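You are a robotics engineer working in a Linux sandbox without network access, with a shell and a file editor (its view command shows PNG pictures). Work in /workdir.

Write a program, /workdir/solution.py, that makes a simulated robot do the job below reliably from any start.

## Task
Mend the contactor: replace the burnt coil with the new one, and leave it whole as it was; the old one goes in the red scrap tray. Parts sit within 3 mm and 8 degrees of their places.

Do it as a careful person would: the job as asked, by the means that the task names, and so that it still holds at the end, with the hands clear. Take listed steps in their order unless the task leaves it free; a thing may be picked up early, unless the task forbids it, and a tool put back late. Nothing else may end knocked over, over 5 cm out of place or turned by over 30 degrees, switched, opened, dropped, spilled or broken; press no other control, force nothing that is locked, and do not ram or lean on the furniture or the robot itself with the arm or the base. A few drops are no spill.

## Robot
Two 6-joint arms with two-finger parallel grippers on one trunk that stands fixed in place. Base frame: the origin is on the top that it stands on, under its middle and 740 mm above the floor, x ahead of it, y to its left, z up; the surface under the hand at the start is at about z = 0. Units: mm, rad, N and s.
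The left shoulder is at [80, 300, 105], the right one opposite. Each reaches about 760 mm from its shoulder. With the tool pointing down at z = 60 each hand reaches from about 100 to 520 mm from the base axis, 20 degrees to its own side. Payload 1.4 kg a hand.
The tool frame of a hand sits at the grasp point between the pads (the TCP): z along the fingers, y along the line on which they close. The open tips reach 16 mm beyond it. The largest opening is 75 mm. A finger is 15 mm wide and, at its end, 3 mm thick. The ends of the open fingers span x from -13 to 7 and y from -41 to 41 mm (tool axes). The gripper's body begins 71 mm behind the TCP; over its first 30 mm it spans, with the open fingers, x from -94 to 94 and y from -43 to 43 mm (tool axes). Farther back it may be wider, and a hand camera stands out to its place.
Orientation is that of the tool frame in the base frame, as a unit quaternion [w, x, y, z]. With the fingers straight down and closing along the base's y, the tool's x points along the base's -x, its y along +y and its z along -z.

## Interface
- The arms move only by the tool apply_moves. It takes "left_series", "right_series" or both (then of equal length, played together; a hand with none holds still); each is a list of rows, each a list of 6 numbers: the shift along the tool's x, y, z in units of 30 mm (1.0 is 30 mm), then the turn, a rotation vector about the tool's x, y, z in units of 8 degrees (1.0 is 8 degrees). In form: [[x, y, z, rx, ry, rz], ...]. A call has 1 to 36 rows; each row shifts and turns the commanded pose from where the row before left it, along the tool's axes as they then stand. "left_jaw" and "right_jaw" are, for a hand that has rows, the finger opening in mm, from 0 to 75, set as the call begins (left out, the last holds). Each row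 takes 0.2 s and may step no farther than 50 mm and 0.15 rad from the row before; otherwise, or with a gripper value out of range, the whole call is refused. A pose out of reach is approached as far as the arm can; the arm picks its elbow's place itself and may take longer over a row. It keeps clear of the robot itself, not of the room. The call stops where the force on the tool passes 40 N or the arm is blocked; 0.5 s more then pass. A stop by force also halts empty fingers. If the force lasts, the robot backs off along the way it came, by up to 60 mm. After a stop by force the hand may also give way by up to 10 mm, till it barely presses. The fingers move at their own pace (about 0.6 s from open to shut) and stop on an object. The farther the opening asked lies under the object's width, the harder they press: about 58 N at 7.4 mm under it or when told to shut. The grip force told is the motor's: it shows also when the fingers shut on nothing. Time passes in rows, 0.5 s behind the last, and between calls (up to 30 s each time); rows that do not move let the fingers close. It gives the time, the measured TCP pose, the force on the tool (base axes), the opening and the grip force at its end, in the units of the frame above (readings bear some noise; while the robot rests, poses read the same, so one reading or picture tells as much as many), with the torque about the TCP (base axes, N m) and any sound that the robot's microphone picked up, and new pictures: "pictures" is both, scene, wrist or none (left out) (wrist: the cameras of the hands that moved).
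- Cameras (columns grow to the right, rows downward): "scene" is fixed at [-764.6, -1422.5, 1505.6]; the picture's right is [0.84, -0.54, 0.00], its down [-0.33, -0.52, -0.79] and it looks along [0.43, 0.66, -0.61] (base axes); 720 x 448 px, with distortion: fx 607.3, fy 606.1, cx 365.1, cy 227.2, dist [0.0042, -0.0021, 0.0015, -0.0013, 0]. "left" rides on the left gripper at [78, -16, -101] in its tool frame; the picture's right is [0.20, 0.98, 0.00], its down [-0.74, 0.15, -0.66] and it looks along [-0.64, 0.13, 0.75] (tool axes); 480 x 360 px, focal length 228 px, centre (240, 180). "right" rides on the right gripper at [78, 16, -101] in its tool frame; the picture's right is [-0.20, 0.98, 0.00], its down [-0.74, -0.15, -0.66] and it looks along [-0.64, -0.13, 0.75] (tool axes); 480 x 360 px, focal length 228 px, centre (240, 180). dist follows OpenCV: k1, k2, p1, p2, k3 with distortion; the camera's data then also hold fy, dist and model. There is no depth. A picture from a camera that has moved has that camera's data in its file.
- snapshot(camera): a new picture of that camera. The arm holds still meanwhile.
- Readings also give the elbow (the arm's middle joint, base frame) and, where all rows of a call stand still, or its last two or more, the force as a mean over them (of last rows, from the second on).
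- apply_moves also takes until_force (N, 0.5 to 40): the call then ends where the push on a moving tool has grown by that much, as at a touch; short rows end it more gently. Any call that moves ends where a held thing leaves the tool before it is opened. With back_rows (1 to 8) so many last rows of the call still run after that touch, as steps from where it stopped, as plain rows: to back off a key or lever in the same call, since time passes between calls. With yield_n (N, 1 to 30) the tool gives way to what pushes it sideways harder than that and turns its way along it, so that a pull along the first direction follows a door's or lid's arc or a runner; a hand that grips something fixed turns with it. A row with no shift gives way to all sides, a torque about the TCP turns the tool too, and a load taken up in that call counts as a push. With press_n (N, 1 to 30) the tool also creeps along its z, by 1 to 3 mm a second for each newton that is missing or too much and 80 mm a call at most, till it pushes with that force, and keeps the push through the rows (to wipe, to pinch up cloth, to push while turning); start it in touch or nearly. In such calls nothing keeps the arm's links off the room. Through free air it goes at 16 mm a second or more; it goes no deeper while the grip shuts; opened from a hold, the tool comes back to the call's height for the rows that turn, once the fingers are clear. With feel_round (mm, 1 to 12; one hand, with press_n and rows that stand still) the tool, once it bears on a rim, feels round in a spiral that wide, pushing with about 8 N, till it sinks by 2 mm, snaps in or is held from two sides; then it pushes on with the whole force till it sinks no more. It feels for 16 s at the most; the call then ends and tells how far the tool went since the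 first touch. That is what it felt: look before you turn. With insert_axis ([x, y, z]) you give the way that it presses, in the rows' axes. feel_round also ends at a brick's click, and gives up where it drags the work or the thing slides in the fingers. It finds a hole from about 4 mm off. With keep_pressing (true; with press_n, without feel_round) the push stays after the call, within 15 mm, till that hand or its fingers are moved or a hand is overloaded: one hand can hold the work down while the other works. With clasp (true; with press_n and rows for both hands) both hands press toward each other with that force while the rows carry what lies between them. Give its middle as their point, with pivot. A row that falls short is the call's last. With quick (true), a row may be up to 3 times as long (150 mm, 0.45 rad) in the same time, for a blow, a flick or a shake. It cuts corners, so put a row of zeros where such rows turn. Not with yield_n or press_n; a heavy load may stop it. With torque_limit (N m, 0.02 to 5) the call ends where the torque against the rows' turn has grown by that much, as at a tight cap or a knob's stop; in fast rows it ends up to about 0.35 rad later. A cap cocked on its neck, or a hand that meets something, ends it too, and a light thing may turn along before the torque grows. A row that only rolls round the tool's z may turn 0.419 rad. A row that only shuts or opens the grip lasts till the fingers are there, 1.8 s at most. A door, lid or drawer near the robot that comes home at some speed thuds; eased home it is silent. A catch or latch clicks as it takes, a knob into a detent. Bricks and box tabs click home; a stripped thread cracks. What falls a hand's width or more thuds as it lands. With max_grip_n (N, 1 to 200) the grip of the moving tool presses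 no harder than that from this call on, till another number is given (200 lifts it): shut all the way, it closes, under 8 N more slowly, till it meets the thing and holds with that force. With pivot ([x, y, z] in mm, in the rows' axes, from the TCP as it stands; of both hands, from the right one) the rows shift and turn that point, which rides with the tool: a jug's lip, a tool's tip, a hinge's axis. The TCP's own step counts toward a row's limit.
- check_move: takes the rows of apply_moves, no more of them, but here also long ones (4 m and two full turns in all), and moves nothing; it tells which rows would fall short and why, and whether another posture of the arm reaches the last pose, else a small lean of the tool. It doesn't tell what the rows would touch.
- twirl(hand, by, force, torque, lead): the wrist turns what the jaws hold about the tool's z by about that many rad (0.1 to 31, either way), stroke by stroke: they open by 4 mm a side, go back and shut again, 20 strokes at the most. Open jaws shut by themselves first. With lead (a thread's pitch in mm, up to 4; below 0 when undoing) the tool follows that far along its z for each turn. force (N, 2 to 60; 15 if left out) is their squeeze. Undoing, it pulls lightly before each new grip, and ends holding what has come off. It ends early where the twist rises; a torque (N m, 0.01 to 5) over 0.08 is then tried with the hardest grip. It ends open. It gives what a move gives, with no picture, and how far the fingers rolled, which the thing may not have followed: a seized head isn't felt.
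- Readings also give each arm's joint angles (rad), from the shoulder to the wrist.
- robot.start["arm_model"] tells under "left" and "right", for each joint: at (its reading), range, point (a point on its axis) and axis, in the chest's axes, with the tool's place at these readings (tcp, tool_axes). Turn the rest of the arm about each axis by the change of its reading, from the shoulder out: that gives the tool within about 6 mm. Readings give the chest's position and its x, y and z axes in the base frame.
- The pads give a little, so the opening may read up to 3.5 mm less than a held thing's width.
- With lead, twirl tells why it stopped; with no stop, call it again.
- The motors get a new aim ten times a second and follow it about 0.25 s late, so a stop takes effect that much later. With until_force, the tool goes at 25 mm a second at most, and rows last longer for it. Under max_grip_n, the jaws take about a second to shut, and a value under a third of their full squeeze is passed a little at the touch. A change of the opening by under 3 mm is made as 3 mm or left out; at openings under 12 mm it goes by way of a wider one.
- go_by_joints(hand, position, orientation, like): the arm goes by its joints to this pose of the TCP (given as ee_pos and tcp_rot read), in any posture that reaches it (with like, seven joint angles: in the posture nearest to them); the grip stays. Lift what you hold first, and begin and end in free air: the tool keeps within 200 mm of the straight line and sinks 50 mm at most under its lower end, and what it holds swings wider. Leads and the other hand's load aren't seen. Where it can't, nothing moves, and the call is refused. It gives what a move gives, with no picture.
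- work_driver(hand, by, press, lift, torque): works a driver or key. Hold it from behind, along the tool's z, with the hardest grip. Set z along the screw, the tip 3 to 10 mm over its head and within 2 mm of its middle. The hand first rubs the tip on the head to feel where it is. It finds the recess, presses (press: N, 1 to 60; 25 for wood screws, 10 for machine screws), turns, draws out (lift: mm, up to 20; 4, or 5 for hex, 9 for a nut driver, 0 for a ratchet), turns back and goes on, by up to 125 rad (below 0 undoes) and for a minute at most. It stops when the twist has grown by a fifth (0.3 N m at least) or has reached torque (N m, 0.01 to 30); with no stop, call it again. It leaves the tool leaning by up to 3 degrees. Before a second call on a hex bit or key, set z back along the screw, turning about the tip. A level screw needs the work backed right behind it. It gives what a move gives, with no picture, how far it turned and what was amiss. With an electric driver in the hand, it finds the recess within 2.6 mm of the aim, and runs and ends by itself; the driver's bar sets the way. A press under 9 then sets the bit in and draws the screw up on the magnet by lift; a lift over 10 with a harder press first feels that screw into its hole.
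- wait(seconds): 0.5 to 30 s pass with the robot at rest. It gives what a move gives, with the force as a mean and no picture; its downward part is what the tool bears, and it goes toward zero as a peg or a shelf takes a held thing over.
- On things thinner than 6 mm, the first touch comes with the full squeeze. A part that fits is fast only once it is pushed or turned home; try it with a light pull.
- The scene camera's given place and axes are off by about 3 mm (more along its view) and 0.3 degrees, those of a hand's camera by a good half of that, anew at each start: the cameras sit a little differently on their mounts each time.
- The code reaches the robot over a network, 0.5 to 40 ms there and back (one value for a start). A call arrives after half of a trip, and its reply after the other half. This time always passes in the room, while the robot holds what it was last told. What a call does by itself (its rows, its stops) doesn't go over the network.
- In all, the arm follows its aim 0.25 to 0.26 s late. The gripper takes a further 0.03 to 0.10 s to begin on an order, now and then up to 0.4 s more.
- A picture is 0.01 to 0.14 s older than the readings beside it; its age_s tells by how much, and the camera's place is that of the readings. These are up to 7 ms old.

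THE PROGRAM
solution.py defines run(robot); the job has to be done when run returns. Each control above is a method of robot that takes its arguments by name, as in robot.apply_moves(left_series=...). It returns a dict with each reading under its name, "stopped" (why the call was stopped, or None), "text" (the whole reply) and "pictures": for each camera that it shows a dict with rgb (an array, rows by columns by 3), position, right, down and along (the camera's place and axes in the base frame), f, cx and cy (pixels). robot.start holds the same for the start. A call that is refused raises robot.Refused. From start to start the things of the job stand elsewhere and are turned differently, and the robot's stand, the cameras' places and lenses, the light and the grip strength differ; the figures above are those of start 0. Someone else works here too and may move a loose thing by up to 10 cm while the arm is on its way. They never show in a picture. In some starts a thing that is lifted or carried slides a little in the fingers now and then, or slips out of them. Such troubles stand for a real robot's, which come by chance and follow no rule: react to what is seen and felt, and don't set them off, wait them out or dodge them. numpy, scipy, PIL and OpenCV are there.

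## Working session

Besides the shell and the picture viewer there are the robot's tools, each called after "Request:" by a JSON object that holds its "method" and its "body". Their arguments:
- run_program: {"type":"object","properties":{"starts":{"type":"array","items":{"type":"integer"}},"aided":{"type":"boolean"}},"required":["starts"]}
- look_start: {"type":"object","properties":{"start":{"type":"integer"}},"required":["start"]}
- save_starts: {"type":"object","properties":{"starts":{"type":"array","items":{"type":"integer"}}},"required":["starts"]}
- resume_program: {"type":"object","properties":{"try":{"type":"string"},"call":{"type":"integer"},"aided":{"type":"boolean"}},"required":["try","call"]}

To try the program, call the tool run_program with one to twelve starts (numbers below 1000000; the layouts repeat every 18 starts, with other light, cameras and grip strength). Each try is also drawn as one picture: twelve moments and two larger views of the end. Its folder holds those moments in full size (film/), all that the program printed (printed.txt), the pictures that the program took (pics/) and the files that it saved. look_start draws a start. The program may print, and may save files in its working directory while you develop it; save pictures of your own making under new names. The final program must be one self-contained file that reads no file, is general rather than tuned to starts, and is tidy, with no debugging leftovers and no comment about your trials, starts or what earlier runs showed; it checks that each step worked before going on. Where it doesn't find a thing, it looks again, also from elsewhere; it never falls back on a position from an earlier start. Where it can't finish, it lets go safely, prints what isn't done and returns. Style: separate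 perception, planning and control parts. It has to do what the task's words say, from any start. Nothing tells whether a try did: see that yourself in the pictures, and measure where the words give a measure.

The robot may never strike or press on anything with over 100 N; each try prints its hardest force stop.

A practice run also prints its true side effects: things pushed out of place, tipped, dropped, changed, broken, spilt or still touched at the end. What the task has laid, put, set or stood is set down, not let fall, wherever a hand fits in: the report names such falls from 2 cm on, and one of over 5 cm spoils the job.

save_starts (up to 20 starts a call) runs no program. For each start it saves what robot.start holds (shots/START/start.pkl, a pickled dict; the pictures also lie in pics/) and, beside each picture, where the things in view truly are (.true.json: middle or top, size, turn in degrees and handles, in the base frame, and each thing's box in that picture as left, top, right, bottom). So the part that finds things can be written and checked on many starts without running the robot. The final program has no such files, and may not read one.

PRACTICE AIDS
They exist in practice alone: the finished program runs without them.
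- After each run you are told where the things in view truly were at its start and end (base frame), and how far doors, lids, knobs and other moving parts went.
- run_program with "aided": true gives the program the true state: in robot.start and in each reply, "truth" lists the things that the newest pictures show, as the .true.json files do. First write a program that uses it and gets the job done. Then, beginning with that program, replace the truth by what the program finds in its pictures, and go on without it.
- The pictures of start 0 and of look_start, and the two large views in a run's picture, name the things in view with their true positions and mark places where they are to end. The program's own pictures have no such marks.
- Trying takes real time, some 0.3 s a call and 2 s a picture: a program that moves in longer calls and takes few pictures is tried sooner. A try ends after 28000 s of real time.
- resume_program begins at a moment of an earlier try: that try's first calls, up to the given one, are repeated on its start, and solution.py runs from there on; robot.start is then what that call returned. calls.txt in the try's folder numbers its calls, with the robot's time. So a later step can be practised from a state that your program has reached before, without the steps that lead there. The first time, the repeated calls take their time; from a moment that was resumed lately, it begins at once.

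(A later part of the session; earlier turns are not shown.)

```bash
cd /workdir/runs; grep -B4 REACH 02[78]*/log.txt 03[235]*/log.txt | sed 's/log.txt//' | cut -c1-170; sed -n '/^class Kinematics/,$p' ../src/1_geometry.py
```

```text
035_start141/-[ 29 t  63.1]        > go 6 14
035_start141/-[ 29 t  63.1]    > put_down bench right
035_start141/-[ 29 t  63.1]      > carry right
035_start141/-[ 29 t  63.1]        > travel right
035_start141/:[ 30 t  67.5]          move right 31r d=[ -29.91 -370.57  101.19]  -> [ 235.9 -274.1  195.9] F[-1.1  0.2 -4.7] w57.7 g56.4   REACH
class Kinematics:
    """One arm's joints and tool pose. Every method also takes arrays of postures or poses."""

    def __init__(self, start, side):
        model, chest = start['arm_model'][side], np.array(start['chest position'])
        self.home, self.limits, points, axes = (
            np.array(model[key], float)[JOINTS] for key in ('at', 'range', 'point', 'axis'))
        self.points = points + chest
        self.axes = axes / np.linalg.norm(axes, axis=1, keepdims=True)
        self.home_tool = pose_from_axes(model['tool_axes'], model['tcp'] + chest)
        self.foot = self.points[0] * (1, 1, 0)

    def chain(self, joints):
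        """The tool pose, and a point and the direction of each joint's axis."""
        turn = rot((self.axes * (joints - self.home)[..., None]).reshape(-1, 3))
        turn = turn.reshape(np.shape(joints) + (3, 3))
        links = pose(turn, self.points - (turn @ self.points[..., None])[..., 0])
        for i in range(1, 6):
            links[..., i, :, :] = links[..., i - 1, :, :] @ links[..., i, :, :]
        points = (links[..., :3, :3] @ self.points[..., None])[..., 0] + links[..., :3, 3]
        axes = (links[..., :3, :3] @ self.axes[..., None])[..., 0]
        return links[..., 5, :, :] @ self.home_tool, points, axes

    def tool(self, joints):
        return self.chain(joints)[0]

    def solve(self, target):
        """The joints for a tool pose, and their room to the limits (negative: out of reach)."""
        targets = target.reshape(-1, 4, 4)
        joints = np.tile(self.home, (len(targets), 1))
        joints[:, 0] = self.axes[0, 2] * np.arctan2(*(targets[:, :3, 3] - self.foot)[:, 1::-1].T)
        todo = np.arange(len(targets))
        for _ in range(25):
            tool, points, axes = self.chain(joints[todo])
            turn = rotvec(targets[todo, :3, :3] @ tool[:, :3, :3].transpose(0, 2, 1))
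            error = np.c_[targets[todo, :3, 3] - tool[:, :3, 3], 200 * turn]
            effect = np.concatenate([np.cross(axes, tool[:, None, :3, 3] - points), 200 * axes], 2)
            step = np.linalg.solve(effect @ effect.transpose(0, 2, 1) + 25 * np.eye(6),
                                   effect @ error[..., None])[..., 0]
            joints[todo] += step / np.maximum(1, 2 * np.abs(step).max(1, keepdims=True))
            todo = todo[np.linalg.norm(error, axis=1) > .1]
            if not len(todo):
                break
        joints = wrap(joints)
        room = self.room(joints)
        room[todo] = -1
        return joints.reshape(target.shape[:-2] + (6,)), room.reshape(target.shape[:-2])

    def room(self, joints):
        return np.minimum(joints - self.limits[:, 0], self.limits[:, 1] - joints).min(-1)

    def links(self, joints):
        """The arm from its foot to the gripper, as one shape."""
        tool, (_, shoulder, elbow, wrist, _, _), _ = self.chain(joints)
        return rods_shape([(self.foot, shoulder + (0, 0, 30), 45),
                           (shoulder, elbow + .15 * (elbow - shoulder), 43),
                           (elbow + .15 * (elbow - wrist), wrist + .12 * (wrist - elbow), 46),
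                           (wrist, apply(tool, np.array([-44, 0, -90])), 45),
                           (*apply(tool, np.array([[0, 0, -115], [98, 0, -105]])), 24)])
```

```bash
cd /workdir; ls; ls dev | head -80; cmp dev/core.py dev/core_034.py && echo same; wc -l src/*.py; ls runs | tail -30
```

```text
dev
pics
runs
shots
solution.py
src
start0
__pycache__
anchortest.py
ar
armscan.py
armscan2.py
armset.py
build.sh
core.py
core_025.py
core_026.py
core_027.py
core_028.py
core_032.py
core_033.py
core_034.py
cover_test.py
crop.py
dims.txt
drops_off.json
dry.py
ed.py
endck.py
exp1.py
exp_feel.py
exp_mast.py
exp_self.py
exp_slip.py
fallcheck.py
fitck.py
gather.py
grid.py
heights.py
heldcheck.py
hooks.py
huntck.py
kin.py
lg
lib.py
mont.py
old
ov.py
probe_old.py
raw.py
routeck.py
seatstats.py
shim.py
show.py
slidck.py
solution_shim.py
startcheck.py
state.py
stem.py
steval.py
steval2.py
steval3.py
stiff.py
stpose_a.pkl
stpose_n.pkl
strows_a.pkl
strows_n.pkl
stset.pkl
stset.py
stshow.py
sttest.py
sttest2.py
t.py
t2.py
t3.py
tr.py
trayck.py
tru.py
unused.py
vis.py
vw.py
same
   527 src/1_geometry.py
   889 src/2_perception.py
   463 src/3_planning.py
   272 src/4_control.py
   421 src/5_job.py
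  2572 total
033_start115
033_start116
033_start119
033_start122
033_start123
033_start125
034_start126
034_start127
034_start128
034_start129
034_start130
034_start131
034_start132
034_start133
034_start134
034_start135
034_start136
034_start137
035_start128
035_start132
035_start133
035_start134
035_start138
035_start139
035_start140
035_start141
035_start142
035_start143
035_start144
035_start145
```

```bash
cd /workdir; cat src/5_job.py
```

```text
# =============================================================================
# The job
# =============================================================================

class Job:
    """Takes the contactor apart and puts it together again, checking each step.

    What comes next is always worked out from where things are, so it can go on after a trouble."""

    MOST_STEPS, MOST_TROUBLES = 150, 16

    def __init__(self, robot):
        self.robot, self.world = robot, World()
        self.hands = {side: Hand(robot, side, self.world.calibration) for side in HANDS}
        self.eyes = Eyes(robot, self.world, self.hands)
        self.planner = Planner(self.world, self.hands)
        self.handled = None     # the loose part that fingers are round, and may have pushed
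        self.stuck = False      # whether the hands have stayed where a trouble stopped them
        self.unchecked = False  # whether a trouble may have shifted something in the contactor
        self.put_off = set()    # lost things that can wait till the contactor is whole

    # ---- getting about

    def travel(self, hand, goal):
        if np.abs(goal - hand.joints).max() > .04:
            if not hand.follow(self.planner.route(hand, goal), 16 if hand.load else 28):
                raise Trouble(f'the {hand.side} hand met something')

    def carry(self, hand, frame):
        """Bring the held part to a pose."""
        goal, room = hand.arm.solve(frame @ inv(hand.load_pose))
        if room < 0:
            raise Trouble(f'the {hand.side} arm does not reach there')
        self.travel(hand, goal)

    def park(self, but=None):
        for hand in self.hands.values():
            if hand is not but:
                self.travel(hand, self.planner.rest(hand))

    def feasible(self, hand, *tools):
        """Whether the robot can take a hand through some tool poses, its other arm parked."""
        self.park(but=hand)
        goals, room = hand.arm.solve(np.array(tools))
        try:
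            legs = [self.planner.route(hand, goal, start)[4::4] if np.abs(goal - start).max() > .5
                    else [goal] for start, goal in zip([hand.joints, *goals], goals)]
        except Trouble:
            return False
        return room.min() > 0 and hand.can_follow(np.vstack(legs))

    # ---- finding things

    def survey(self):
        """Find the leaflet, the contactor, the tray and the new coil."""
        eyes, world, pictures = self.eyes, self.world, self.robot.start['pictures']
        world.lost = {name: upright(200) for name in ('scrap tray', 'new coil')}

        def views():
            return [eyes.view(name, picture) for name, picture in pictures.items()]

        eyes.find_leaflet(views())
        for inward in (.9, .3, 1.3):
            for hand in self.hands.values():
                self.travel(hand, self.planner.lookout(hand, inward))
            pictures = {name: eyes.picture(name) for name in pictures}
            if 'leaflet' not in world.loose:
                eyes.find_leaflet(views())
            if (world.contactor_found or eyes.find_contactor(views())) and 'leaflet' in world.loose:
                break
        if not world.contactor_found:
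            raise Trouble('the contactor is nowhere to be seen', 6)
        corrected = views()
        eyes.find_leaflet(corrected)
        for name in list(world.lost):
            eyes.find_standing(name, corrected, world.calibration.contactor[:3, 3], 420, least=1.5)

    def look_round(self, point, skip):
        """Views of a point: that of the scene camera, and those of a hand from two places."""
        views = []
        for hand, joints in self.planner.viewpoints(point)[skip:skip + 6]:
            if len(views) < 2 and self.feasible(hand, hand.arm.tool(joints)):
                self.travel(hand, joints)
                views.append(self.eyes.view(hand.side))
        return [self.eyes.view('scene'), *views[::-1]]

    def hunt(self, name):
        """Look for a lost thing: round where it was last, then all over the bench."""
        last = self.world.lost[name][:3, 3]
        points = [np.array([x, y, 0]) for x, y in product((90, 330), (-380, -130, 130, 380))]
        points.sort(key=lambda point: np.linalg.norm(point - last))
        for point, skip in [(last, 0), (last, 2), *((point, 0) for point in points)]:
            views = self.look_round(point, skip)
            self.eyes.find_moved(views, point, 230)
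            find = self.eyes.find_fallen if name in self.world.tumbled else self.eyes.find_standing
            if find(name, views, point, 220):
                return
        self.put_off |= {name} & {'burnt coil'}
        raise Trouble(f'the {name} is nowhere to be seen', 6)

    def look_at(self, hand, name, view=None):
        """See where a thing is now. Tells by how much that is off where it was taken to be."""
        before, view = self.world.pose(name), view or self.eyes.view(hand.side)
        if name in self.world.seated and not view.anchored:
            raise Trouble('the contactor does not show where it should')
        if not (self.eyes.sits if name in self.world.seated else self.eyes.find_again)(name, view):
            self.world.lose(name, before)
            raise Trouble(f'the {name} does not show where it should')
        if name == 'cover' and self.world.seated == MENDED and self.eyes.stem_is_missing(view):
            self.world.lose('contact carrier', self.world.seat('contact carrier'))
            raise Trouble('the contact carrier does not show in the cover')
        twist = twist_between(before, self.world.pose(name), before[:3, 3])
        return np.linalg.norm(twist * (60, 60, 60, 1, 1, 1))

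    # ---- taking a part

    def choose(self, name, place):
        """The best plan for a part that the robot can follow, and its first tool pose."""
        frame, source = self.world.pose(name), self.world.place_of(name)
        for _ in range(12):
            plans = self.planner.transfers(name, place)
            if not plans:
                break
            _, hand, grip, target, goal = plans[0]
            there, back = (self.planner.dip(name, at, grip, where)
                           for at, where in ((frame, source), (target, goal)))
            if self.feasible(hand, *there, *back):
                return plans[0], there[0]
            if np.abs(hand.joints - self.planner.rest(hand)).max() < .2:
                self.planner.refuse(hand, back[1] if self.feasible(hand, *there) else there[1])
            self.park()
        if name in self.world.loose:
            self.world.lose(name, frame)
        raise Trouble(f'no hand can take the {name} to the {place}', 3)

    def approach(self, name, place):
        """Bring the best hand, open, over a part, wherever that is by then. Gives the plan."""
        for _ in range(5):
            plan, start = self.choose(name, place)
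            hand, astray = plan.hand, self.world.astray(name)
            if abs(hand.opening - jaw_gap(plan.grip.width)) > 3:
                hand.set_jaw(jaw_gap(plan.grip.width))
            self.travel(hand, hand.arm.solve(start)[0])
            shift = self.look_at(hand, name)
            if shift < (9 if astray else 20) and self.world.astray(name) == astray:
                grip = self.world.pose(name) @ plan.grip.pose
                if self.feasible(hand, grip):
                    return plan
                self.planner.refuse(hand, grip)
        raise Trouble(f'the {name} does not stay in one place')

    def take(self, name, place):
        """Pick a part up, ready for its way to a place. Gives the plan."""
        plan = self.approach(name, place)
        hand, source = plan.hand, self.world.place_of(name)

        def tool(back=0):
            return backed(self.world.pose(name) @ plan.grip.pose, back)

        clear = open_height(name, self.world.pose(name), tool())
        hand.go(tool(min(clear, hand.pose[2, 3] - tool()[2, 3])), 3)
        self.handled = name if name in self.world.loose else None
        for back in (clear - 18, 0) if self.world.astray(name) else (0,):
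            if not hand.feel_down(tool(back)):
                raise Trouble(f'the fingers met something on their way round the {name}')
            view = self.eyes.view(hand.side)
            if self.handled and not self.eyes.refine(name, view):
                raise Trouble(f'the {name} does not show between the fingers')
            hand.go(tool(back), 1.6)
        frame, start = self.world.pose(name), tool()
        lift = self.planner.lift(name, frame, source)
        hand.grasp(name, frame, plan.grip)
        if name == 'cover' and source == 'contactor':
            hand.unsnap()
        self.handled = None
        self.world.forget(name)
        self.eyes.witnesses.pop(name, None)
        hand.rise(start, lift, 200 if source == 'bench' else 25)
        self.eyes.measure_held(hand, self.eyes.view(hand.side))
        hand.rise(hand.pose, self.planner.escape(hand))
        return plan

    # ---- putting a part down

    def put_down(self, hand, target, place):
        """Set the held part down on the bench or in the tray, and see that it stands there."""
        name, lift = hand.load, self.planner.lift(hand.load, target, place)
        self.carry(hand, raised(target, lift))
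        view = self.eyes.view(hand.side)
        seen = self.eyes.measure_held(hand, view)
        if place == 'bench':
            self.check_spot(view, name, target)
        else:
            target = self.check_tray(hand, view) @ target
        tool = target @ inv(hand.load_pose)
        hand.go(raised(tool, min(lift, max(20, hand.pose[2, 3] - tool[2, 3]))), 4)
        rests = hand.set_down(raised(tool, 3))
        if not rests or hand.pose[2, 3] > tool[2, 3] + (10 if seen else 28):
            self.world.shunned.append(target[:3, 3])
            raise Trouble(f'the {name} did not come to rest on the {place}')
        self.world.put(name, SHAPES[name].settled(hand.release(), SHAPES[name].levels(target)[0]))
        self.handled = name
        hand.rise(hand.pose, max(lift, open_height(name, target, hand.pose)))
        self.look_at(hand, name)
        self.handled = None

    def check_spot(self, view, name, target):
        """See that nothing has been moved to where a part is to be set down."""
        if len(self.world.shunned) < 4 and not self.eyes.bare(view, name, target):
            self.world.shunned.append(target[:3, 3])
            self.eyes.find_moved([view, self.eyes.view('scene')], target[:3, 3], 300)
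            raise Trouble(f'the place for the {name} is not free')

    def check_tray(self, hand, view):
        """See that the tray is about where it was. Gives the shift to where it shows now."""
        before = self.world.pose('scrap tray')
        self.look_at(hand, 'scrap tray', view)
        now = self.world.pose('scrap tray')
        if not in_place(before, now, 25):
            raise Trouble('the scrap tray has been moved')
        return upright(*(now - before)[:3, 3])

    def line_up(self, hand, aim, height, tolerance):
        """Bring the held part over a pose in its seat's frame, by what the camera shows of both."""
        for _ in range(7):
            view = self.eyes.view(hand.side)
            if not self.eyes.measure_held(hand, view):
                raise Trouble(f'the {hand.load} does not show in the fingers')
            if not view.anchored and tolerance < 2:
                raise Trouble(f'the seat of the {hand.load} does not show')
            level = np.clip(self.offset(hand)[2], height - 1.5, height + 3)
            goal = raised(self.world.seat(hand.load) @ aim, level) @ inv(hand.load_pose)
            if hand.miss(goal) < tolerance:
                return
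            if hand.miss(goal) < 4:
                hand.nudge(goal)
            else:
                hand.go(goal, 3)
            tolerance *= 1.1

    def offset(self, hand):
        """Where the held part is in its seat's frame."""
        return (inv(self.world.seat(hand.load)) @ hand.held_pose)[:3, 3]

    def sink(self, hand, aim, height):
        """Lower the held part to a height over its seat, or into it. Tells whether it got there."""
        tool = raised(self.world.seat(hand.load) @ aim, max(height, 2)) @ inv(hand.load_pose)
        if not height:
            hand.set_down(tool)
        elif hand.feel_down(tool):
            return True
        self.eyes.measure_held(hand, self.eyes.view(hand.side))
        if self.offset(hand)[2] > height + 3.8:
            return False
        return bool(height) or hand.load != 'cover' or hand.snap()

    def peek(self, hand, height):
        """Look at the contactor from beside it, before the held part comes to hide it."""
        near = np.copysign(80, self.offset(hand)[1])
        for side in (near, -near):
            frame = self.world.seat(hand.load) @ upright(0, side, height)
            if self.feasible(hand, frame @ inv(hand.load_pose)):
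                self.carry(hand, frame)
                self.eyes.measure_held(hand, self.eyes.view(hand.side))
                return

    def fit_in(self, hand, target):
        """Seat the held part in the contactor, and see that it sits there.

        Where it hangs on a rim, it is lifted and tried again a little to one side. If that does
        not help, the part under it is suspected."""
        name, gates, misses = hand.load, PARTS[hand.load].gates, []
        turn = upright(yaw=np.pi * ((inv(self.world.seat(name)) @ target)[0, 0] < 0))
        if name == 'cover':
            self.peek(hand, gates[0] + 3)
        self.carry(hand, raised(self.world.seat(name) @ turn, gates[0] + 3))
        hand.heard = ''
        for gate, below in zip(gates, (*gates[1:], 0)):
            while True:
                aim = upright(*likeliest_seat(misses)) @ turn
                self.line_up(hand, aim, gate, 2.5 if gate == gates[0] else .9)
                if self.sink(hand, aim, below):
                    break
                misses.append(self.offset(hand))
                if len(misses) == 14:
                    self.world.tumbled.update(self.world.seated[-1:])
                    raise Trouble(f'the {name} does not go into its seat', 2)
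                hand.relax()
                hand.go(raised(hand.pose, max(3, gate + 1 - misses[-1][2])), 2.5, 8)
        frame = hand.release()
        self.world.seated += (name,)
        self.world.tumbled.discard(name)
        hand.rise(hand.pose, open_height(name, frame, hand.pose))
        self.look_at(hand, name)

    def bring(self, name, place):
        plan = self.take(name, place)
        if plan.place == 'contactor':
            self.fit_in(plan.hand, plan.target)
        else:
            self.put_down(plan.hand, plan.target, plan.place)

    # ---- after a trouble

    def back_off(self, hand):
        """Take stock of what a hand holds, and draw it up out of whatever it is in."""
        if hand.slipped:
            self.world.lose(hand.load, hand.held_pose)
            hand.load = None
        hand.relax()
        if hand.load:
            self.world.forget(hand.load)
            hand.rise(hand.pose, self.planner.escape(hand), 25)
        else:
            if hand.squeeze > 5:
                hand.set_jaw(jaw_gap(hand.opening))
            hand.rise(hand.pose, 160 - hand.pose[2, 3])

    def unload(self, hand):
        """Put down what a hand holds, to take it afresh from there."""
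        self.eyes.measure_held(hand, self.eyes.view(hand.side))
        for plan in self.planner.unloadings(hand):
            tool = plan.target @ plan.grip.pose
            lift = self.planner.lift(hand.load, plan.target, plan.place)
            if self.feasible(hand, raised(tool, lift), tool):
                return self.put_down(hand, plan.target, plan.place)
        raise Trouble(f'there is no place for the {hand.load}')

    def recover(self):
        if self.handled in self.world.loose:
            self.world.lose(self.handled, self.world.loose[self.handled])
        self.handled = None
        for hand in self.hands.values():
            self.back_off(hand)
        self.stuck = False

    # ---- the whole

    def steps_left(self):
        """The parts that still have to be brought somewhere, in order, each with its place."""
        seated, doubtful = self.world.seated, self.world.tumbled
        sound = [part == due and part not in doubtful for part, due in zip(seated, MENDED)]
        right = [*sound, False].index(False)
        steps = [(name, 'bench') for name in seated[right:][::-1] if name != 'burnt coil']
        scrap = [('burnt coil', 'scrap tray')] * (not self.world.in_tray('burnt coil'))
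        fill = [(name, 'contactor') for name in MENDED[right:]]
        return steps + (fill + scrap if 'burnt coil' in self.world.lost else scrap + fill)

    def advance(self):
        """Do what comes next. Tells whether anything was left to do."""
        world = self.world
        laden = [hand for hand in self.hands.values() if hand.load]
        missed = [name for name in world.lost if name not in self.put_off or world.seated == MENDED]
        strays = [name for name in world.loose if world.astray(name)
                  and not (name == 'burnt coil' and world.in_tray(name))]
        if self.stuck:
            self.recover()
        elif not world.contactor_found:
            self.survey()
        elif laden:
            self.unload(laden[0])
        elif missed:
            self.hunt(missed[0])
        elif strays:
            top = max(strays, key=lambda name: SHAPES[name].levels(world.pose(name))[0])
            self.bring(top, 'scrap tray' if top == 'burnt coil' else 'bench')
        elif self.unchecked and 'new coil' in world.seated:
            self.approach(world.seated[-1], 'bench')
            self.unchecked = False
        elif self.steps_left():
            self.unchecked = False
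            self.bring(*self.steps_left()[0])
        else:
            self.park()
            return False
        return True

    def work(self):
        """Work till the job is done, or troubles keep it from getting further. Tells which."""
        troubles, fewest = 0, np.inf
        for _ in range(self.MOST_STEPS):
            if len(self.steps_left()) < fewest:
                troubles, fewest = 0, len(self.steps_left())
            if troubles >= self.MOST_TROUBLES:
                break
            self.planner.whim = np.clip(troubles - 1, 0, 4)
            try:
                if not self.advance():
                    return True
            except Exception as trouble:   # whatever stops a step, the hands must not stay in it
                print(f'{type(trouble).__name__}: {trouble}.')
                troubles += getattr(trouble, 'weight', 4)
                self.stuck = self.unchecked = True
        return False

    def let_go(self):
        """Leave off: set down what is held, at worst right where it is, and take the hands away."""
        with suppress(Trouble):
            self.recover()
        for hand in self.hands.values():
            with suppress(Trouble):
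                if hand.load:
                    self.unload(hand)
            with suppress(Trouble):
                if hand.load:
                    hand.set_down(raised(hand.pose, -SHAPES[hand.load].levels(hand.held_pose)[0]))
                    hand.release()
            with suppress(Trouble):
                self.back_off(hand)
                self.travel(hand, self.planner.rest(hand))


def run(robot):
    job = Job(robot)
    if job.work():
        print('Done: the contactor is whole with its new coil, the burnt one is in the scrap tray.')
    else:
        job.let_go()
        print('Not done:', '; '.join(f'{name} to the {place}' for name, place in job.steps_left()))
```

```bash
cd /workdir; sed -n 1,470p src/2_perception.py
```

```text
# =============================================================================
# Perception
# =============================================================================

def tone(rgb):
    """Colours as brightness and two hues, on a log scale where lighting only adds."""
    level = np.log(np.asarray(rgb, np.float32) + 15)
    red, green, blue = np.moveaxis(level, -1, 0)
    return np.stack([level.mean(-1), red - green, blue - green], -1)


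def bell(values, mean, spread):
    """A normal density, but for a constant factor."""
    spread = np.asarray(spread, np.float32)
    return np.exp(-.5 * (((values - mean) / spread) ** 2).sum(-1)) / spread.prod()


TONES = tone([colour for colour, _, _ in MATERIALS.values()])
TONE_SPREADS = np.array([(light, hue, hue) for _, light, hue in MATERIALS.values()], np.float32)
GLARE = np.array([.45 if name in GLOSSY else .1 for name in MATERIALS], np.float32)[:, None, None]


class Match(namedtuple('Match', 'pose quality information support')):
    """Where a model fits, the share of its edges that the picture shows there, the inverse
    covariance of a twist about its centre, and the number of edge points that were used."""

    def proof(self):
        """The quality, which counts the less the fewer points bear it out."""
        return self.quality * self.support / (self.support + 30)


def reported_camera(picture):
    return pose_from_axes([picture[k] for k in ('right', 'down', 'along')], picture['position'])


def scatter(turn, shift, axes=np.eye(3)):
    """The covariance of a twist with these spreads about and along some axes."""
    frame = np.kron(np.eye(2), axes)
    spread = np.r_[np.broadcast_to(turn, 3), np.broadcast_to(shift, 3)]
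    return frame @ np.diag(spread ** 2.) @ frame.T


def about(centre):
    """The matrix that restates a twist about the origin as one about a centre."""
    return np.block([[np.eye(3), np.zeros((3, 3))], [np.cross(centre, np.eye(3)), np.eye(3)]])


def entries(eye, rays, body):
    """For each solid of a body and each ray: at how many ray lengths it enters, or inf."""
    eye = apply(inv(body.pose), eye).astype(np.float32)
    planes = body.shape.planes.transpose(1, 0, 2)
    height = np.float32(body.slack) - planes[..., :3] @ eye - planes[..., 3]
    slope = planes[..., :3] @ (rays @ body.pose[:3, :3]).astype(np.float32).T
    reach = height[..., None] / np.where(np.abs(slope) < 1e-9, np.float32(1e-9), slope)
    enter = np.where(slope < 0, reach, 0).max(0)
    leave = np.where(slope >= 0, reach, np.inf).min(0)
    return np.where(enter < leave, enter, np.inf)


def cast(eye, rays, bodies):
    """Depth and material of what rays meet of some bodies: inf and the bench if nothing."""
    depths = np.vstack([np.full(len(rays), np.inf)]
                       + [entries(eye, rays, body._replace(slack=0)) for body in bodies])
    materials = np.concatenate([[BENCH]] + [body.shape.materials for body in bodies])
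    return depths.min(0), materials[depths.argmin(0)]


class View:
    """A picture, the pose of its camera, and the robot's parts that may block it."""

    def __init__(self, picture, camera, blockers, doubt=np.zeros((6, 6))):
        self.camera, self.eye, self.blockers = camera, camera[:3, 3], blockers
        self.doubt = doubt      # covariance of the camera's pose, as a twist about the origin
        self.anchored = False   # whether that pose has been corrected by this very picture
        self.focal = np.array([picture['f'], picture.get('fy', picture['f'])])
        self.middle = np.array([picture['cx'], picture['cy']]) - .5
        self.size = np.array(picture['rgb'].shape[1::-1])
        image = np.asarray(picture['rgb'], np.float32)
        if picture.get('dist') is not None:
            lens = np.r_[np.c_[np.diag(self.focal), self.middle], [[0, 0, 1]]]
            image = cv2.undistort(image, lens, np.array(picture['dist'], float))
        self.image = cv2.GaussianBlur(image, (0, 0), .6)

    def doubt_at(self, point):
        """How far off a thing at a point may seem, for the camera's pose not being known."""
        return about(point) @ self.doubt @ about(point).T

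    def project(self, points):
        """Pixels and depths of points."""
        local = (points - self.eye) @ self.camera[:3, :3]
        pixels = local[..., :2] / np.maximum(local[..., 2:], 1) * self.focal + self.middle
        return pixels, local[..., 2]

    def scale_at(self, point):
        """Pixels per mm at a point."""
        return self.focal[0] / max(self.project(point)[1], 90)

    def rays(self, pixels):
        plane = (pixels - self.middle) / self.focal
        return np.c_[plane, np.ones(len(plane))] @ self.camera[:3, :3].T

    def inside(self, pixels):
        return ((pixels > 2) & (pixels < self.size - 3)).all(-1)

    def colours(self, pixels):
        where = pixels.astype(np.float32)
        return cv2.remap(self.image, where[..., 0], where[..., 1], cv2.INTER_CUBIC,
                         borderMode=cv2.BORDER_REPLICATE).clip(0)

    def sees(self, points, others):
        """Which points lie in the picture with nothing in front of them."""
        pixels, depth = self.project(points)
        seen = (depth > 20) & self.inside(pixels)
        for body in [*others, *self.blockers]:
            seen[seen] = (entries(self.eye, points[seen] - self.eye, body) >= 1).all(0)
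        return seen

    def paint(self, rate):
        """A picture of values that are worked out from the rays of every fourth pixel."""
        pixels = np.mgrid[2:self.size[0]:4, 2:self.size[1]:4].T
        values = np.float32(rate(self.rays(pixels.reshape(-1, 2)))).T.reshape(*pixels.shape[:2], -1)
        return cv2.resize(values, tuple(self.size), interpolation=cv2.INTER_NEAREST)

    def blocked(self, others):
        """A mask of the pixels that the robot or some other bodies cover."""
        return self.paint(lambda rays: sum(np.isfinite(entries(self.eye, rays, body)).any(0)
                                           for body in [*others, *self.blockers])) > 0

    def edginess(self, pixels, normals):
        """How sure it is that edges with some normals run through some pixels, or next to them."""
        slopes = np.stack(np.gradient(self.image, axis=(1, 0)), -1)
        ways, whole = np.float32(polygon(0, 0, 1, 16)[:8]).T, (slopes ** 2).sum((2, 3))[..., None]
        sure = ((slopes @ ways) ** 2).sum(2) ** 3 / (whole + 1) ** 2 / (whole + 100)
        column, row = np.moveaxis(np.clip(pixels + .5, 0, self.size - 1).astype(int), -1, 0)
        way = np.abs(normals @ ways).argmax(1)
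        return cv2.GaussianBlur(sure, (0, 0), 1.6)[row, column, way] * self.inside(pixels)

    def lighting(self):
        """The picture's brightness and colour cast, told by how the bench looks in it."""
        pixels = np.mgrid[2:self.size[0]:4, 2:self.size[1]:4].T.reshape(-1, 2)
        rays = self.rays(pixels)
        ground = self.eye + rays * self.eye[2] / np.maximum(-rays[:, 2:], 1e-3)
        near = (np.abs(ground[:, :2] - (250, 0)) < (300, 500)).all(1)
        tones = tone(self.image[pixels[near, 1], pixels[near, 0]]) - TONES[BENCH]
        tint = np.zeros(3)
        for spread in ((.5, .08, .1), (.4, .05, .07), (.3, .04, .05)):
            weight = np.exp(-.5 * (((tones - tint) / spread) ** 2).sum(1))
            tint = weight @ tones / (weight.sum() + 10)
        return tint.astype(np.float32)

    @cached_property
    def tones(self):
        """The picture's tones as under a standard light. Glare has no hue."""
        tones = tone(self.image) - self.lighting()
        tones[self.image.min(2) > 240, 1:] = 0
        return tones

    @cached_property
    def odds(self):
        """Per material and pixel, the log odds that the pixel shows that material."""
        tones = self.tones
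        density = np.array([bell(tones, mean, spread) for mean, spread in zip(TONES, TONE_SPREADS)])
        for name, colour in SHEENS:
            density[list(MATERIALS).index(name)] += .4 * bell(tones, tone(colour), (.2, .11, .15))
        return np.log((1 - GLARE) * density / (.5 * density[BENCH] + 3) + GLARE).clip(max=2.5)


def edge_points(view, shape, frame, others):
    """Points on a model's visible edges, with normals, weights and the materials beside them."""
    ends = apply(frame, shape.edges)
    span = np.linalg.norm(np.diff(view.project(ends)[0], axis=1)[:, 0], axis=1)
    counts = np.clip(np.round((span - 1.5) / 2.5), 0, 150).astype(int)
    edge = np.repeat(np.arange(len(ends)), counts)
    rank = np.arange(len(edge)) - np.repeat(np.cumsum(counts) - counts, counts)
    along = ends[edge, 1] - ends[edge, 0]
    points = ends[edge, 0] + along * ((rank + .8) / (counts[edge] + .6))[:, None]
    seen = view.sees(points, [Body(shape, frame, -.25), *others])
    points, along, edge = points[seen], along[seen], edge[seen]
    pixels = view.project(points)[0]
    tangents = view.project(points + .01 * along)[0] - pixels
    normals = tangents[:, ::-1] * (-1, 1) / np.linalg.norm(tangents, axis=1, keepdims=True)

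    # Edges that run side by side in the picture blur together, and those that coincide count once.
    pairs = cKDTree(pixels).query_pairs(2.8, output_type='ndarray')
    i, j = np.r_[pairs, pairs[:, ::-1]].T
    gap = np.abs(((pixels[i] - pixels[j]) * normals[i]).sum(1))
    near = (edge[i] != edge[j]) & (np.abs((normals[i] * normals[j]).sum(1)) > .9) & (gap < 2.2)
    weights = 1 / (1 + np.bincount(i[near], minlength=len(points)) / 2)
    weights[i[near & (gap > .4)]] /= 2

    beside = np.r_[pixels - 1.3 * normals, pixels + 1.3 * normals]
    sides = cast(view.eye, view.rays(beside), [Body(shape, frame), *others, *view.blockers])[1]
    return points, normals, weights, sides.reshape(2, -1)


def edge_evidence(view, pixels, normals, sides, reach):
    """Offsets along the normals at which the picture has an edge, and how well each one fits."""
    steps = np.arange(-reach - 2, reach + 2.01, .5)
    across = pixels[:, None] + steps[:, None] * normals[:, None]
    tangents = (normals[:, ::-1] * (1, -1))[:, None]
    profile = sum(view.colours(across + k * tangents) for k in (-1.2, 0, 1.2)) / 3
    slope = np.linalg.norm(profile[:, 4:-2] - profile[:, 2:-4], axis=2)
    before, peak, after = slope[:, :-2], slope[:, 1:-1], slope[:, 2:]
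    bend = np.minimum(before - 2 * peak + after, -1e-6)
    offsets = steps[4:-4] + np.clip(.25 * (before - after) / bend, -.3, .3)
    strength = ((peak >= after) & (peak > before)) * peak ** 2 / (peak ** 2 + 64)

    tones = tone(profile)
    jump = tones[:, 7:-1] - tones[:, 1:-7]
    expected = (TONES[sides[1]] - TONES[sides[0]])[:, None]
    spread = np.hypot(*TONE_SPREADS[sides])[:, None] * (1, .8, .8) + .15 * np.abs(expected)
    jump, expected = jump / spread, expected / spread
    scale = np.clip((jump * expected).sum(2) / ((expected ** 2).sum(2) + 1e-6), .6, 1.2)
    likeness = np.exp(-.5 * ((jump - scale[..., None] * expected) ** 2).sum(2))
    unknown_ground = np.where((sides == BENCH).any(0), .2, .05)[:, None]
    return offsets, strength * np.minimum(1, unknown_ground + 1.5 * likeness)


def fit(view, shape, guess, doubt, others=(), reaches=(4, 2.5, 1.5), twist=np.zeros(6)):
    """Pull a model from a guess, known with some doubt, onto the picture's edges."""
    centre, prior = apply(guess, shape.centre), inv(doubt)
    for reach in reaches:
        frame = twisted(guess, twist, centre)
        points, normals, weights, sides = edge_points(view, shape, frame, others)
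        if len(points) < 10:
            return Match(guess, 0., np.zeros((6, 6)), 0.)
        model, pixels = apply(inv(frame), points), view.project(points)[0]
        offsets, evidence = edge_evidence(view, pixels, normals, sides, reach)
        for blur in reach * np.array([.5, .45, .4, .3, .25, .25]):
            points = apply(twisted(guess, twist, centre), model)
            moved, depth = view.project(points)
            misses = offsets - ((moved - pixels) * normals).sum(1, keepdims=True)
            votes = evidence * np.exp(-.5 * (misses / blur) ** 2)
            best = np.arange(len(points)), votes.argmax(1)
            trust = weights * votes[best] * evidence[best] / (votes.sum(1) + .15)
            trust /= (2.5 * blur) ** 2
            slope = np.c_[normals * view.focal, -(normals * (moved - view.middle)).sum(1)]
            slope = slope / depth[:, None] @ view.camera[:3, :3].T
            jacobian = np.c_[np.cross(points - centre - twist[3:], slope), slope]
            information = jacobian.T @ (jacobian * trust[:, None])
            step = np.linalg.solve(information + prior,
                                   jacobian.T @ (trust * misses[best]) - prior @ twist)
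            twist = np.r_[rotvec(rot(step[:3]) @ rot(twist[:3])), twist[3:] + step[3:]]
    shown = (evidence * np.exp(-.5 * (misses / .7) ** 2)).max(1)
    return Match(twisted(guess, twist, centre), weights @ shown / weights.sum(),
                 information, weights.sum())


def track(view, shape, guess, doubt, others=(), tries=8):
    """Fit a model from its guessed pose and from some poses round it, and keep the best."""
    twists = np.random.default_rng(0).multivariate_normal(np.zeros(6), doubt, tries)
    matches = [fit(view, shape, guess, doubt, others, twist=twist)
               for twist in [np.zeros(6), *twists]]
    centre = apply(guess, shape.centre)

    def merit(match):
        twist = twist_between(guess, match.pose, centre)
        return match.quality - .004 * twist @ np.linalg.solve(doubt, twist)

    return max(matches, key=merit)


def fit_jointly(views, shape, guess, doubt, others):
    """Fit a model to one view after the other, each of which adds to what is known of its pose.

    The last view has to bear the others out, unless it shows too little."""
    matches = []
    for view in views:
        centre = apply(guess, shape.centre)
        seeming = doubt + view.doubt_at(centre)
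        longest = max(6, shape.size * view.scale_at(centre) / 13)
        reaches = [reach for reach in (20, 14, 9, 6, 4, 2.5, 1.5) if reach <= longest]
        match = fit(view, shape, guess, seeming, others, reaches)
        twist = doubt @ np.linalg.solve(seeming, twist_between(guess, match.pose, centre))
        noise = 2 * inv(match.information + inv(scatter(10, 3000)))
        guess, doubt = twisted(guess, twist, centre), doubt - doubt @ inv(seeming + noise) @ doubt
        matches.append(match)
    support = np.array([match.support for match in matches])
    quality = support @ [match.quality for match in matches] / (support.sum() + 1e-6)
    if support[-1] > 60:
        quality = min(quality, 2 * matches[-1].quality)
    return matches[-1]._replace(quality=quality, support=support.sum())


SIGHTS = Rotation.random(600, 0).as_matrix()   # frames whose z are directions from all round


@lru_cache
def aspects(shape):
    """For each of the sights, points with their materials: 120 on a shape, and 40 just round it."""
    cells, found = np.argwhere(np.ones((26, 26))), []
    for sight in SIGHTS:
        outline = (shape.corners - shape.centre) @ sight[:, :2]
        spots = outline.min(0) + (cells / cells.max() * 1.2 - .1) * np.ptp(outline, axis=0)
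        eye = shape.centre + 3000 * sight[:, 2]
        rays = shape.centre + spots @ sight[:, :2].T - eye
        depth, materials = cast(eye, rays, [Body(shape)])
        hit = np.isfinite(depth)
        gap, nearest = cKDTree(cells[hit]).query(cells)
        materials[~hit] = np.bincount(materials[hit]).argmax()
        chosen = [np.flatnonzero(mask)[np.linspace(0, mask.sum() - 1, count).astype(int)]
                  for mask, count in ((hit, 120), ((gap > 1.1) & (gap < 3), 40))]
        found.append(np.c_[eye + rays * depth[hit][nearest, None], materials][np.r_[*chosen]])
    return np.float32(found)[..., :3], np.int16(found)[..., 3]


class ColourMatcher:
    """Rates poses of a model by the colours that one view has there.

    Other bodies are masked out, but for the ground: those on which the thing may lie."""

    def __init__(self, view, shape, others, ground):
        self.view, self.shape = view, shape
        depth, behind = view.paint(lambda rays: cast(view.eye, rays, ground)).transpose(2, 0, 1)
        explained = np.take_along_axis(view.odds, behind.astype(int)[None], 0).clip(0)
        self.odds = np.pad(view.odds - explained * (behind != BENCH), ((0, 0), (1, 1), (1, 1)))
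        self.depth = np.pad(np.where(view.blocked(others), 0, depth), 1)
        self.foreign = np.pad((behind == BENCH) & (view.tones[..., 1] < .16) & bool(ground), 1)

    def rate(self, frames):
        """For some poses: the mean log odds of the model's colours, less those just round it, and
        the share of the model that shows."""
        if len(frames) > 2000:
            return np.hstack([self.rate(half) for half in np.array_split(frames, 2)])
        towards = (self.view.eye - apply(frames, self.shape.centre[None])) @ frames[:, :3, :3]
        sight = (towards[:, 0] @ SIGHTS[:, :, 2].T).argmax(1)
        points, materials = (values[sight] for values in aspects(self.shape))
        pixels, depth = self.view.project(apply(frames, points))
        column, row = np.moveaxis(np.clip(pixels + 1.5, 0, self.view.size + 1).astype(int), 2, 0)
        shows = (depth > 5) & (depth < self.depth[row, column] + 5)
        odds = self.odds[materials, row, column] * shows
        off_the_bench = ((4 * self.foreign[row, column] - 2) * shows)[:, 120:].mean(1).clip(0)
        return np.array([odds[:, :120].mean(1) - odds[:, 120:].clip(0).mean(1) / 2 - off_the_bench,
                         shows[:, :120].mean(1)])


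class Terrain:
    """The heights of the bench and of some bodies on it."""

    def __init__(self, bodies):
        self.heights = np.zeros((1200, 1200), np.float32)
        solids = [apply(body.pose, solid) for body in bodies for solid in body.shape.solids]
        for solid in sorted(solids, key=lambda solid: solid[:, 2].max()):
            cv2.fillConvexPoly(self.heights, cv2.convexHull(self._cells(solid)), solid[:, 2].max())

    @staticmethod
    def _cells(points):
        return (points[..., :2] / 1.5 + 600.5).clip(0, 1199).astype(np.int32)

    def settle(self, shape, frames):
        """The poses in which a shape comes to rest if it is lowered from some poses and let tip."""
        if len(frames) > 2000:
            return np.concatenate([self.settle(shape, half) for half in np.array_split(frames, 2)])
        turns, middles = frames[:, :3, :3].copy(), apply(frames, shape.mass_centre[None])
        todo = np.arange(len(frames))
        for step in (0, .25, .2, .2, .15, .1, .07, .05, .03, .02, .01, .005, 0):
            arms = (shape.skin - shape.mass_centre) @ turns[todo].transpose(0, 2, 1)
            column, row = np.moveaxis(self._cells(middles[todo] + arms), 2, 0)
            needs = self.heights[row, column] - arms[..., 2]
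            level, give = needs.max(1, keepdims=True), 6 * step + .03
            load = np.exp((needs - level) / give)[..., None]
            load, arms = load / load.sum(1, keepdims=True), arms[..., :2]
            prop = (load * arms).sum(1, keepdims=True)
            stiffness = (load * (arms - prop)).transpose(0, 2, 1) @ (arms - prop) / give
            lean = np.linalg.solve(stiffness + np.eye(2), prop.transpose(0, 2, 1))[..., 0]
            lean *= np.minimum(1, step / (np.linalg.norm(lean, axis=1, keepdims=True) + 1e-9))
            turns[todo] = rot(np.c_[lean[:, 1], -lean[:, 0], 0 * level]) @ turns[todo]
            moved, middles[todo, :, 2] = np.abs(middles[todo, :, 2] - level)[:, 0], level
            todo = todo if len(todo) < len(frames) or step else todo[moved > .5]
            if not len(todo):
                break
        return pose(turns, middles[:, 0] - turns @ shape.mass_centre)


def grid(step, reach):
    """Level shifts on a square grid, up to so many steps each way."""
    line = np.arange(-reach, reach + 1) * step
    return np.array([(x, y, 0) for x in line for y in line])


def turns(degrees):
    """Upright poses over the origin, at some headings."""
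    return upright(yaw=np.radians(degrees))


def strewn(middle, radius, stances=np.eye(4)[None], yaw=0, swing=np.pi):
    """Some stances, strewn all over a disc, at headings that lie within a swing of a yaw."""
    count = int(np.clip(radius ** 2 / 5, 300 + 300 * swing, 12000) * np.sqrt(len(stances)))
    area, bearing, turn = np.random.default_rng(0).random((3, count))
    x, y = radius * np.sqrt(area) * [np.cos(2 * np.pi * bearing), np.sin(2 * np.pi * bearing)]
    places = upright(middle[0] + x, middle[1] + y, 0, yaw + swing * (2 * turn - 1))
    return places @ np.resize(stances, places.shape)


class Sighting(namedtuple('Sighting', 'score match')):
    """A place where a model fits, with the scores of its colours and of its edges."""

    @property
    def merit(self):
        return min(self.score, 2.5) + 6 * self.match.proof()


class Search:
    """Looks for a model in some views: first by its colours, then by its edges.

    If a ground is given, the thing may lie anyhow on those bodies or on the bench."""

    # How a thing may be off a pose that it was tried in: the spreads of its turn and of its shift.
    ON_THE_BENCH = scatter((.006, .006, .12), (12, 12, 1.5))
    PERCHED = scatter((.1, .1, .12), (6, 6, 4))

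    def __init__(self, views, shape, others, ground=()):
        self.views, self.shape, self.bodies = views, shape, [*others, *ground]
        self.matchers = [ColourMatcher(view, shape, others, ground) for view in views]
        self.terrain = Terrain(ground) if ground else None
        self.step, self.swing = min(shape.size / 12, 15), 15 / shape.size   # of a small variation
        self.random = np.random.default_rng(0)

    def _rate(self, frames):
        return sum(matcher.rate(frames)[0] for matcher in self.matchers)

    def _promise(self, frames):
        """Like their rates, but poses that hardly show in any view are not worth following up."""
        rates, shares = sum(matcher.rate(frames) for matcher in self.matchers)
        return rates - 6 * (.5 - shares).clip(0)

    def _settle(self, frames):
        return self.terrain.settle(self.shape, frames) if self.terrain else frames

    def _shaken(self, frames, count, spread):
        """Variants of each of some poses. The first variant is the pose itself."""
        shakes = spread * self.random.normal(size=(3, count, 1)) * (np.arange(count) > 0)[:, None]
        middles = apply(frames, self.shape.centre[None]).T[:2]
        places = upright(*middles + self.step * shakes[:2], 0, self.swing * shakes[2])
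        return self._settle((places @ upright(*-middles) @ frames).reshape(-1, 4, 4))

    def _leaders(self, frames, count):
        """The best of some poses: no two alike, and not all in one place."""
        scores, chosen = self._promise(frames), []
        middles, axes = apply(frames, self.shape.centre[None])[:, 0], frames[:, :3, :3]
        for _ in range(count):
            best = scores.argmax()
            apart = np.linalg.norm(middles - middles[best], axis=1)
            agree = (axes * axes[best]).sum(1)
            scores[apart < self.shape.size] -= .5 / count
            scores[(apart < 2.4 * self.step) & (agree[:, 2] > .9)
                   & (np.abs(agree[:, 0]) > np.cos(2 * self.swing))] = -np.inf
            chosen.append(frames[best])
        return np.array(chosen)

    def breed(self, seeds, count):
        """The poses in which the colours fit best, bred from some seeds."""
        frames = self._leaders(self._settle(seeds), 3 * count)
        for spread in (1, .6, .3):
            trials = self._shaken(frames, 30, spread)
            best = self._promise(trials).reshape(30, -1).argmax(0)
            frames = trials.reshape(30, -1, 4, 4)[best, np.arange(len(frames))]
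        return self._leaders(frames, count)

    def _sightings(self, score, frame):
        """A lying thing is fitted to all views jointly; for a standing one, any view will do."""
        flat = any(np.abs((frame - stance)[2] * (15, 15, 15, 1)).max() < .7
                   for stance in self.shape.stances) if self.terrain else True
        doubt = self.ON_THE_BENCH if flat else self.PERCHED
        matches = [fit_jointly(views, self.shape, frame, doubt, self.bodies)
                   for views in ([self.views] if self.terrain else [[view] for view in self.views])]
        if len(self.views) == 1:
            score = self._rate(matches[0].pose[None])[0]
```

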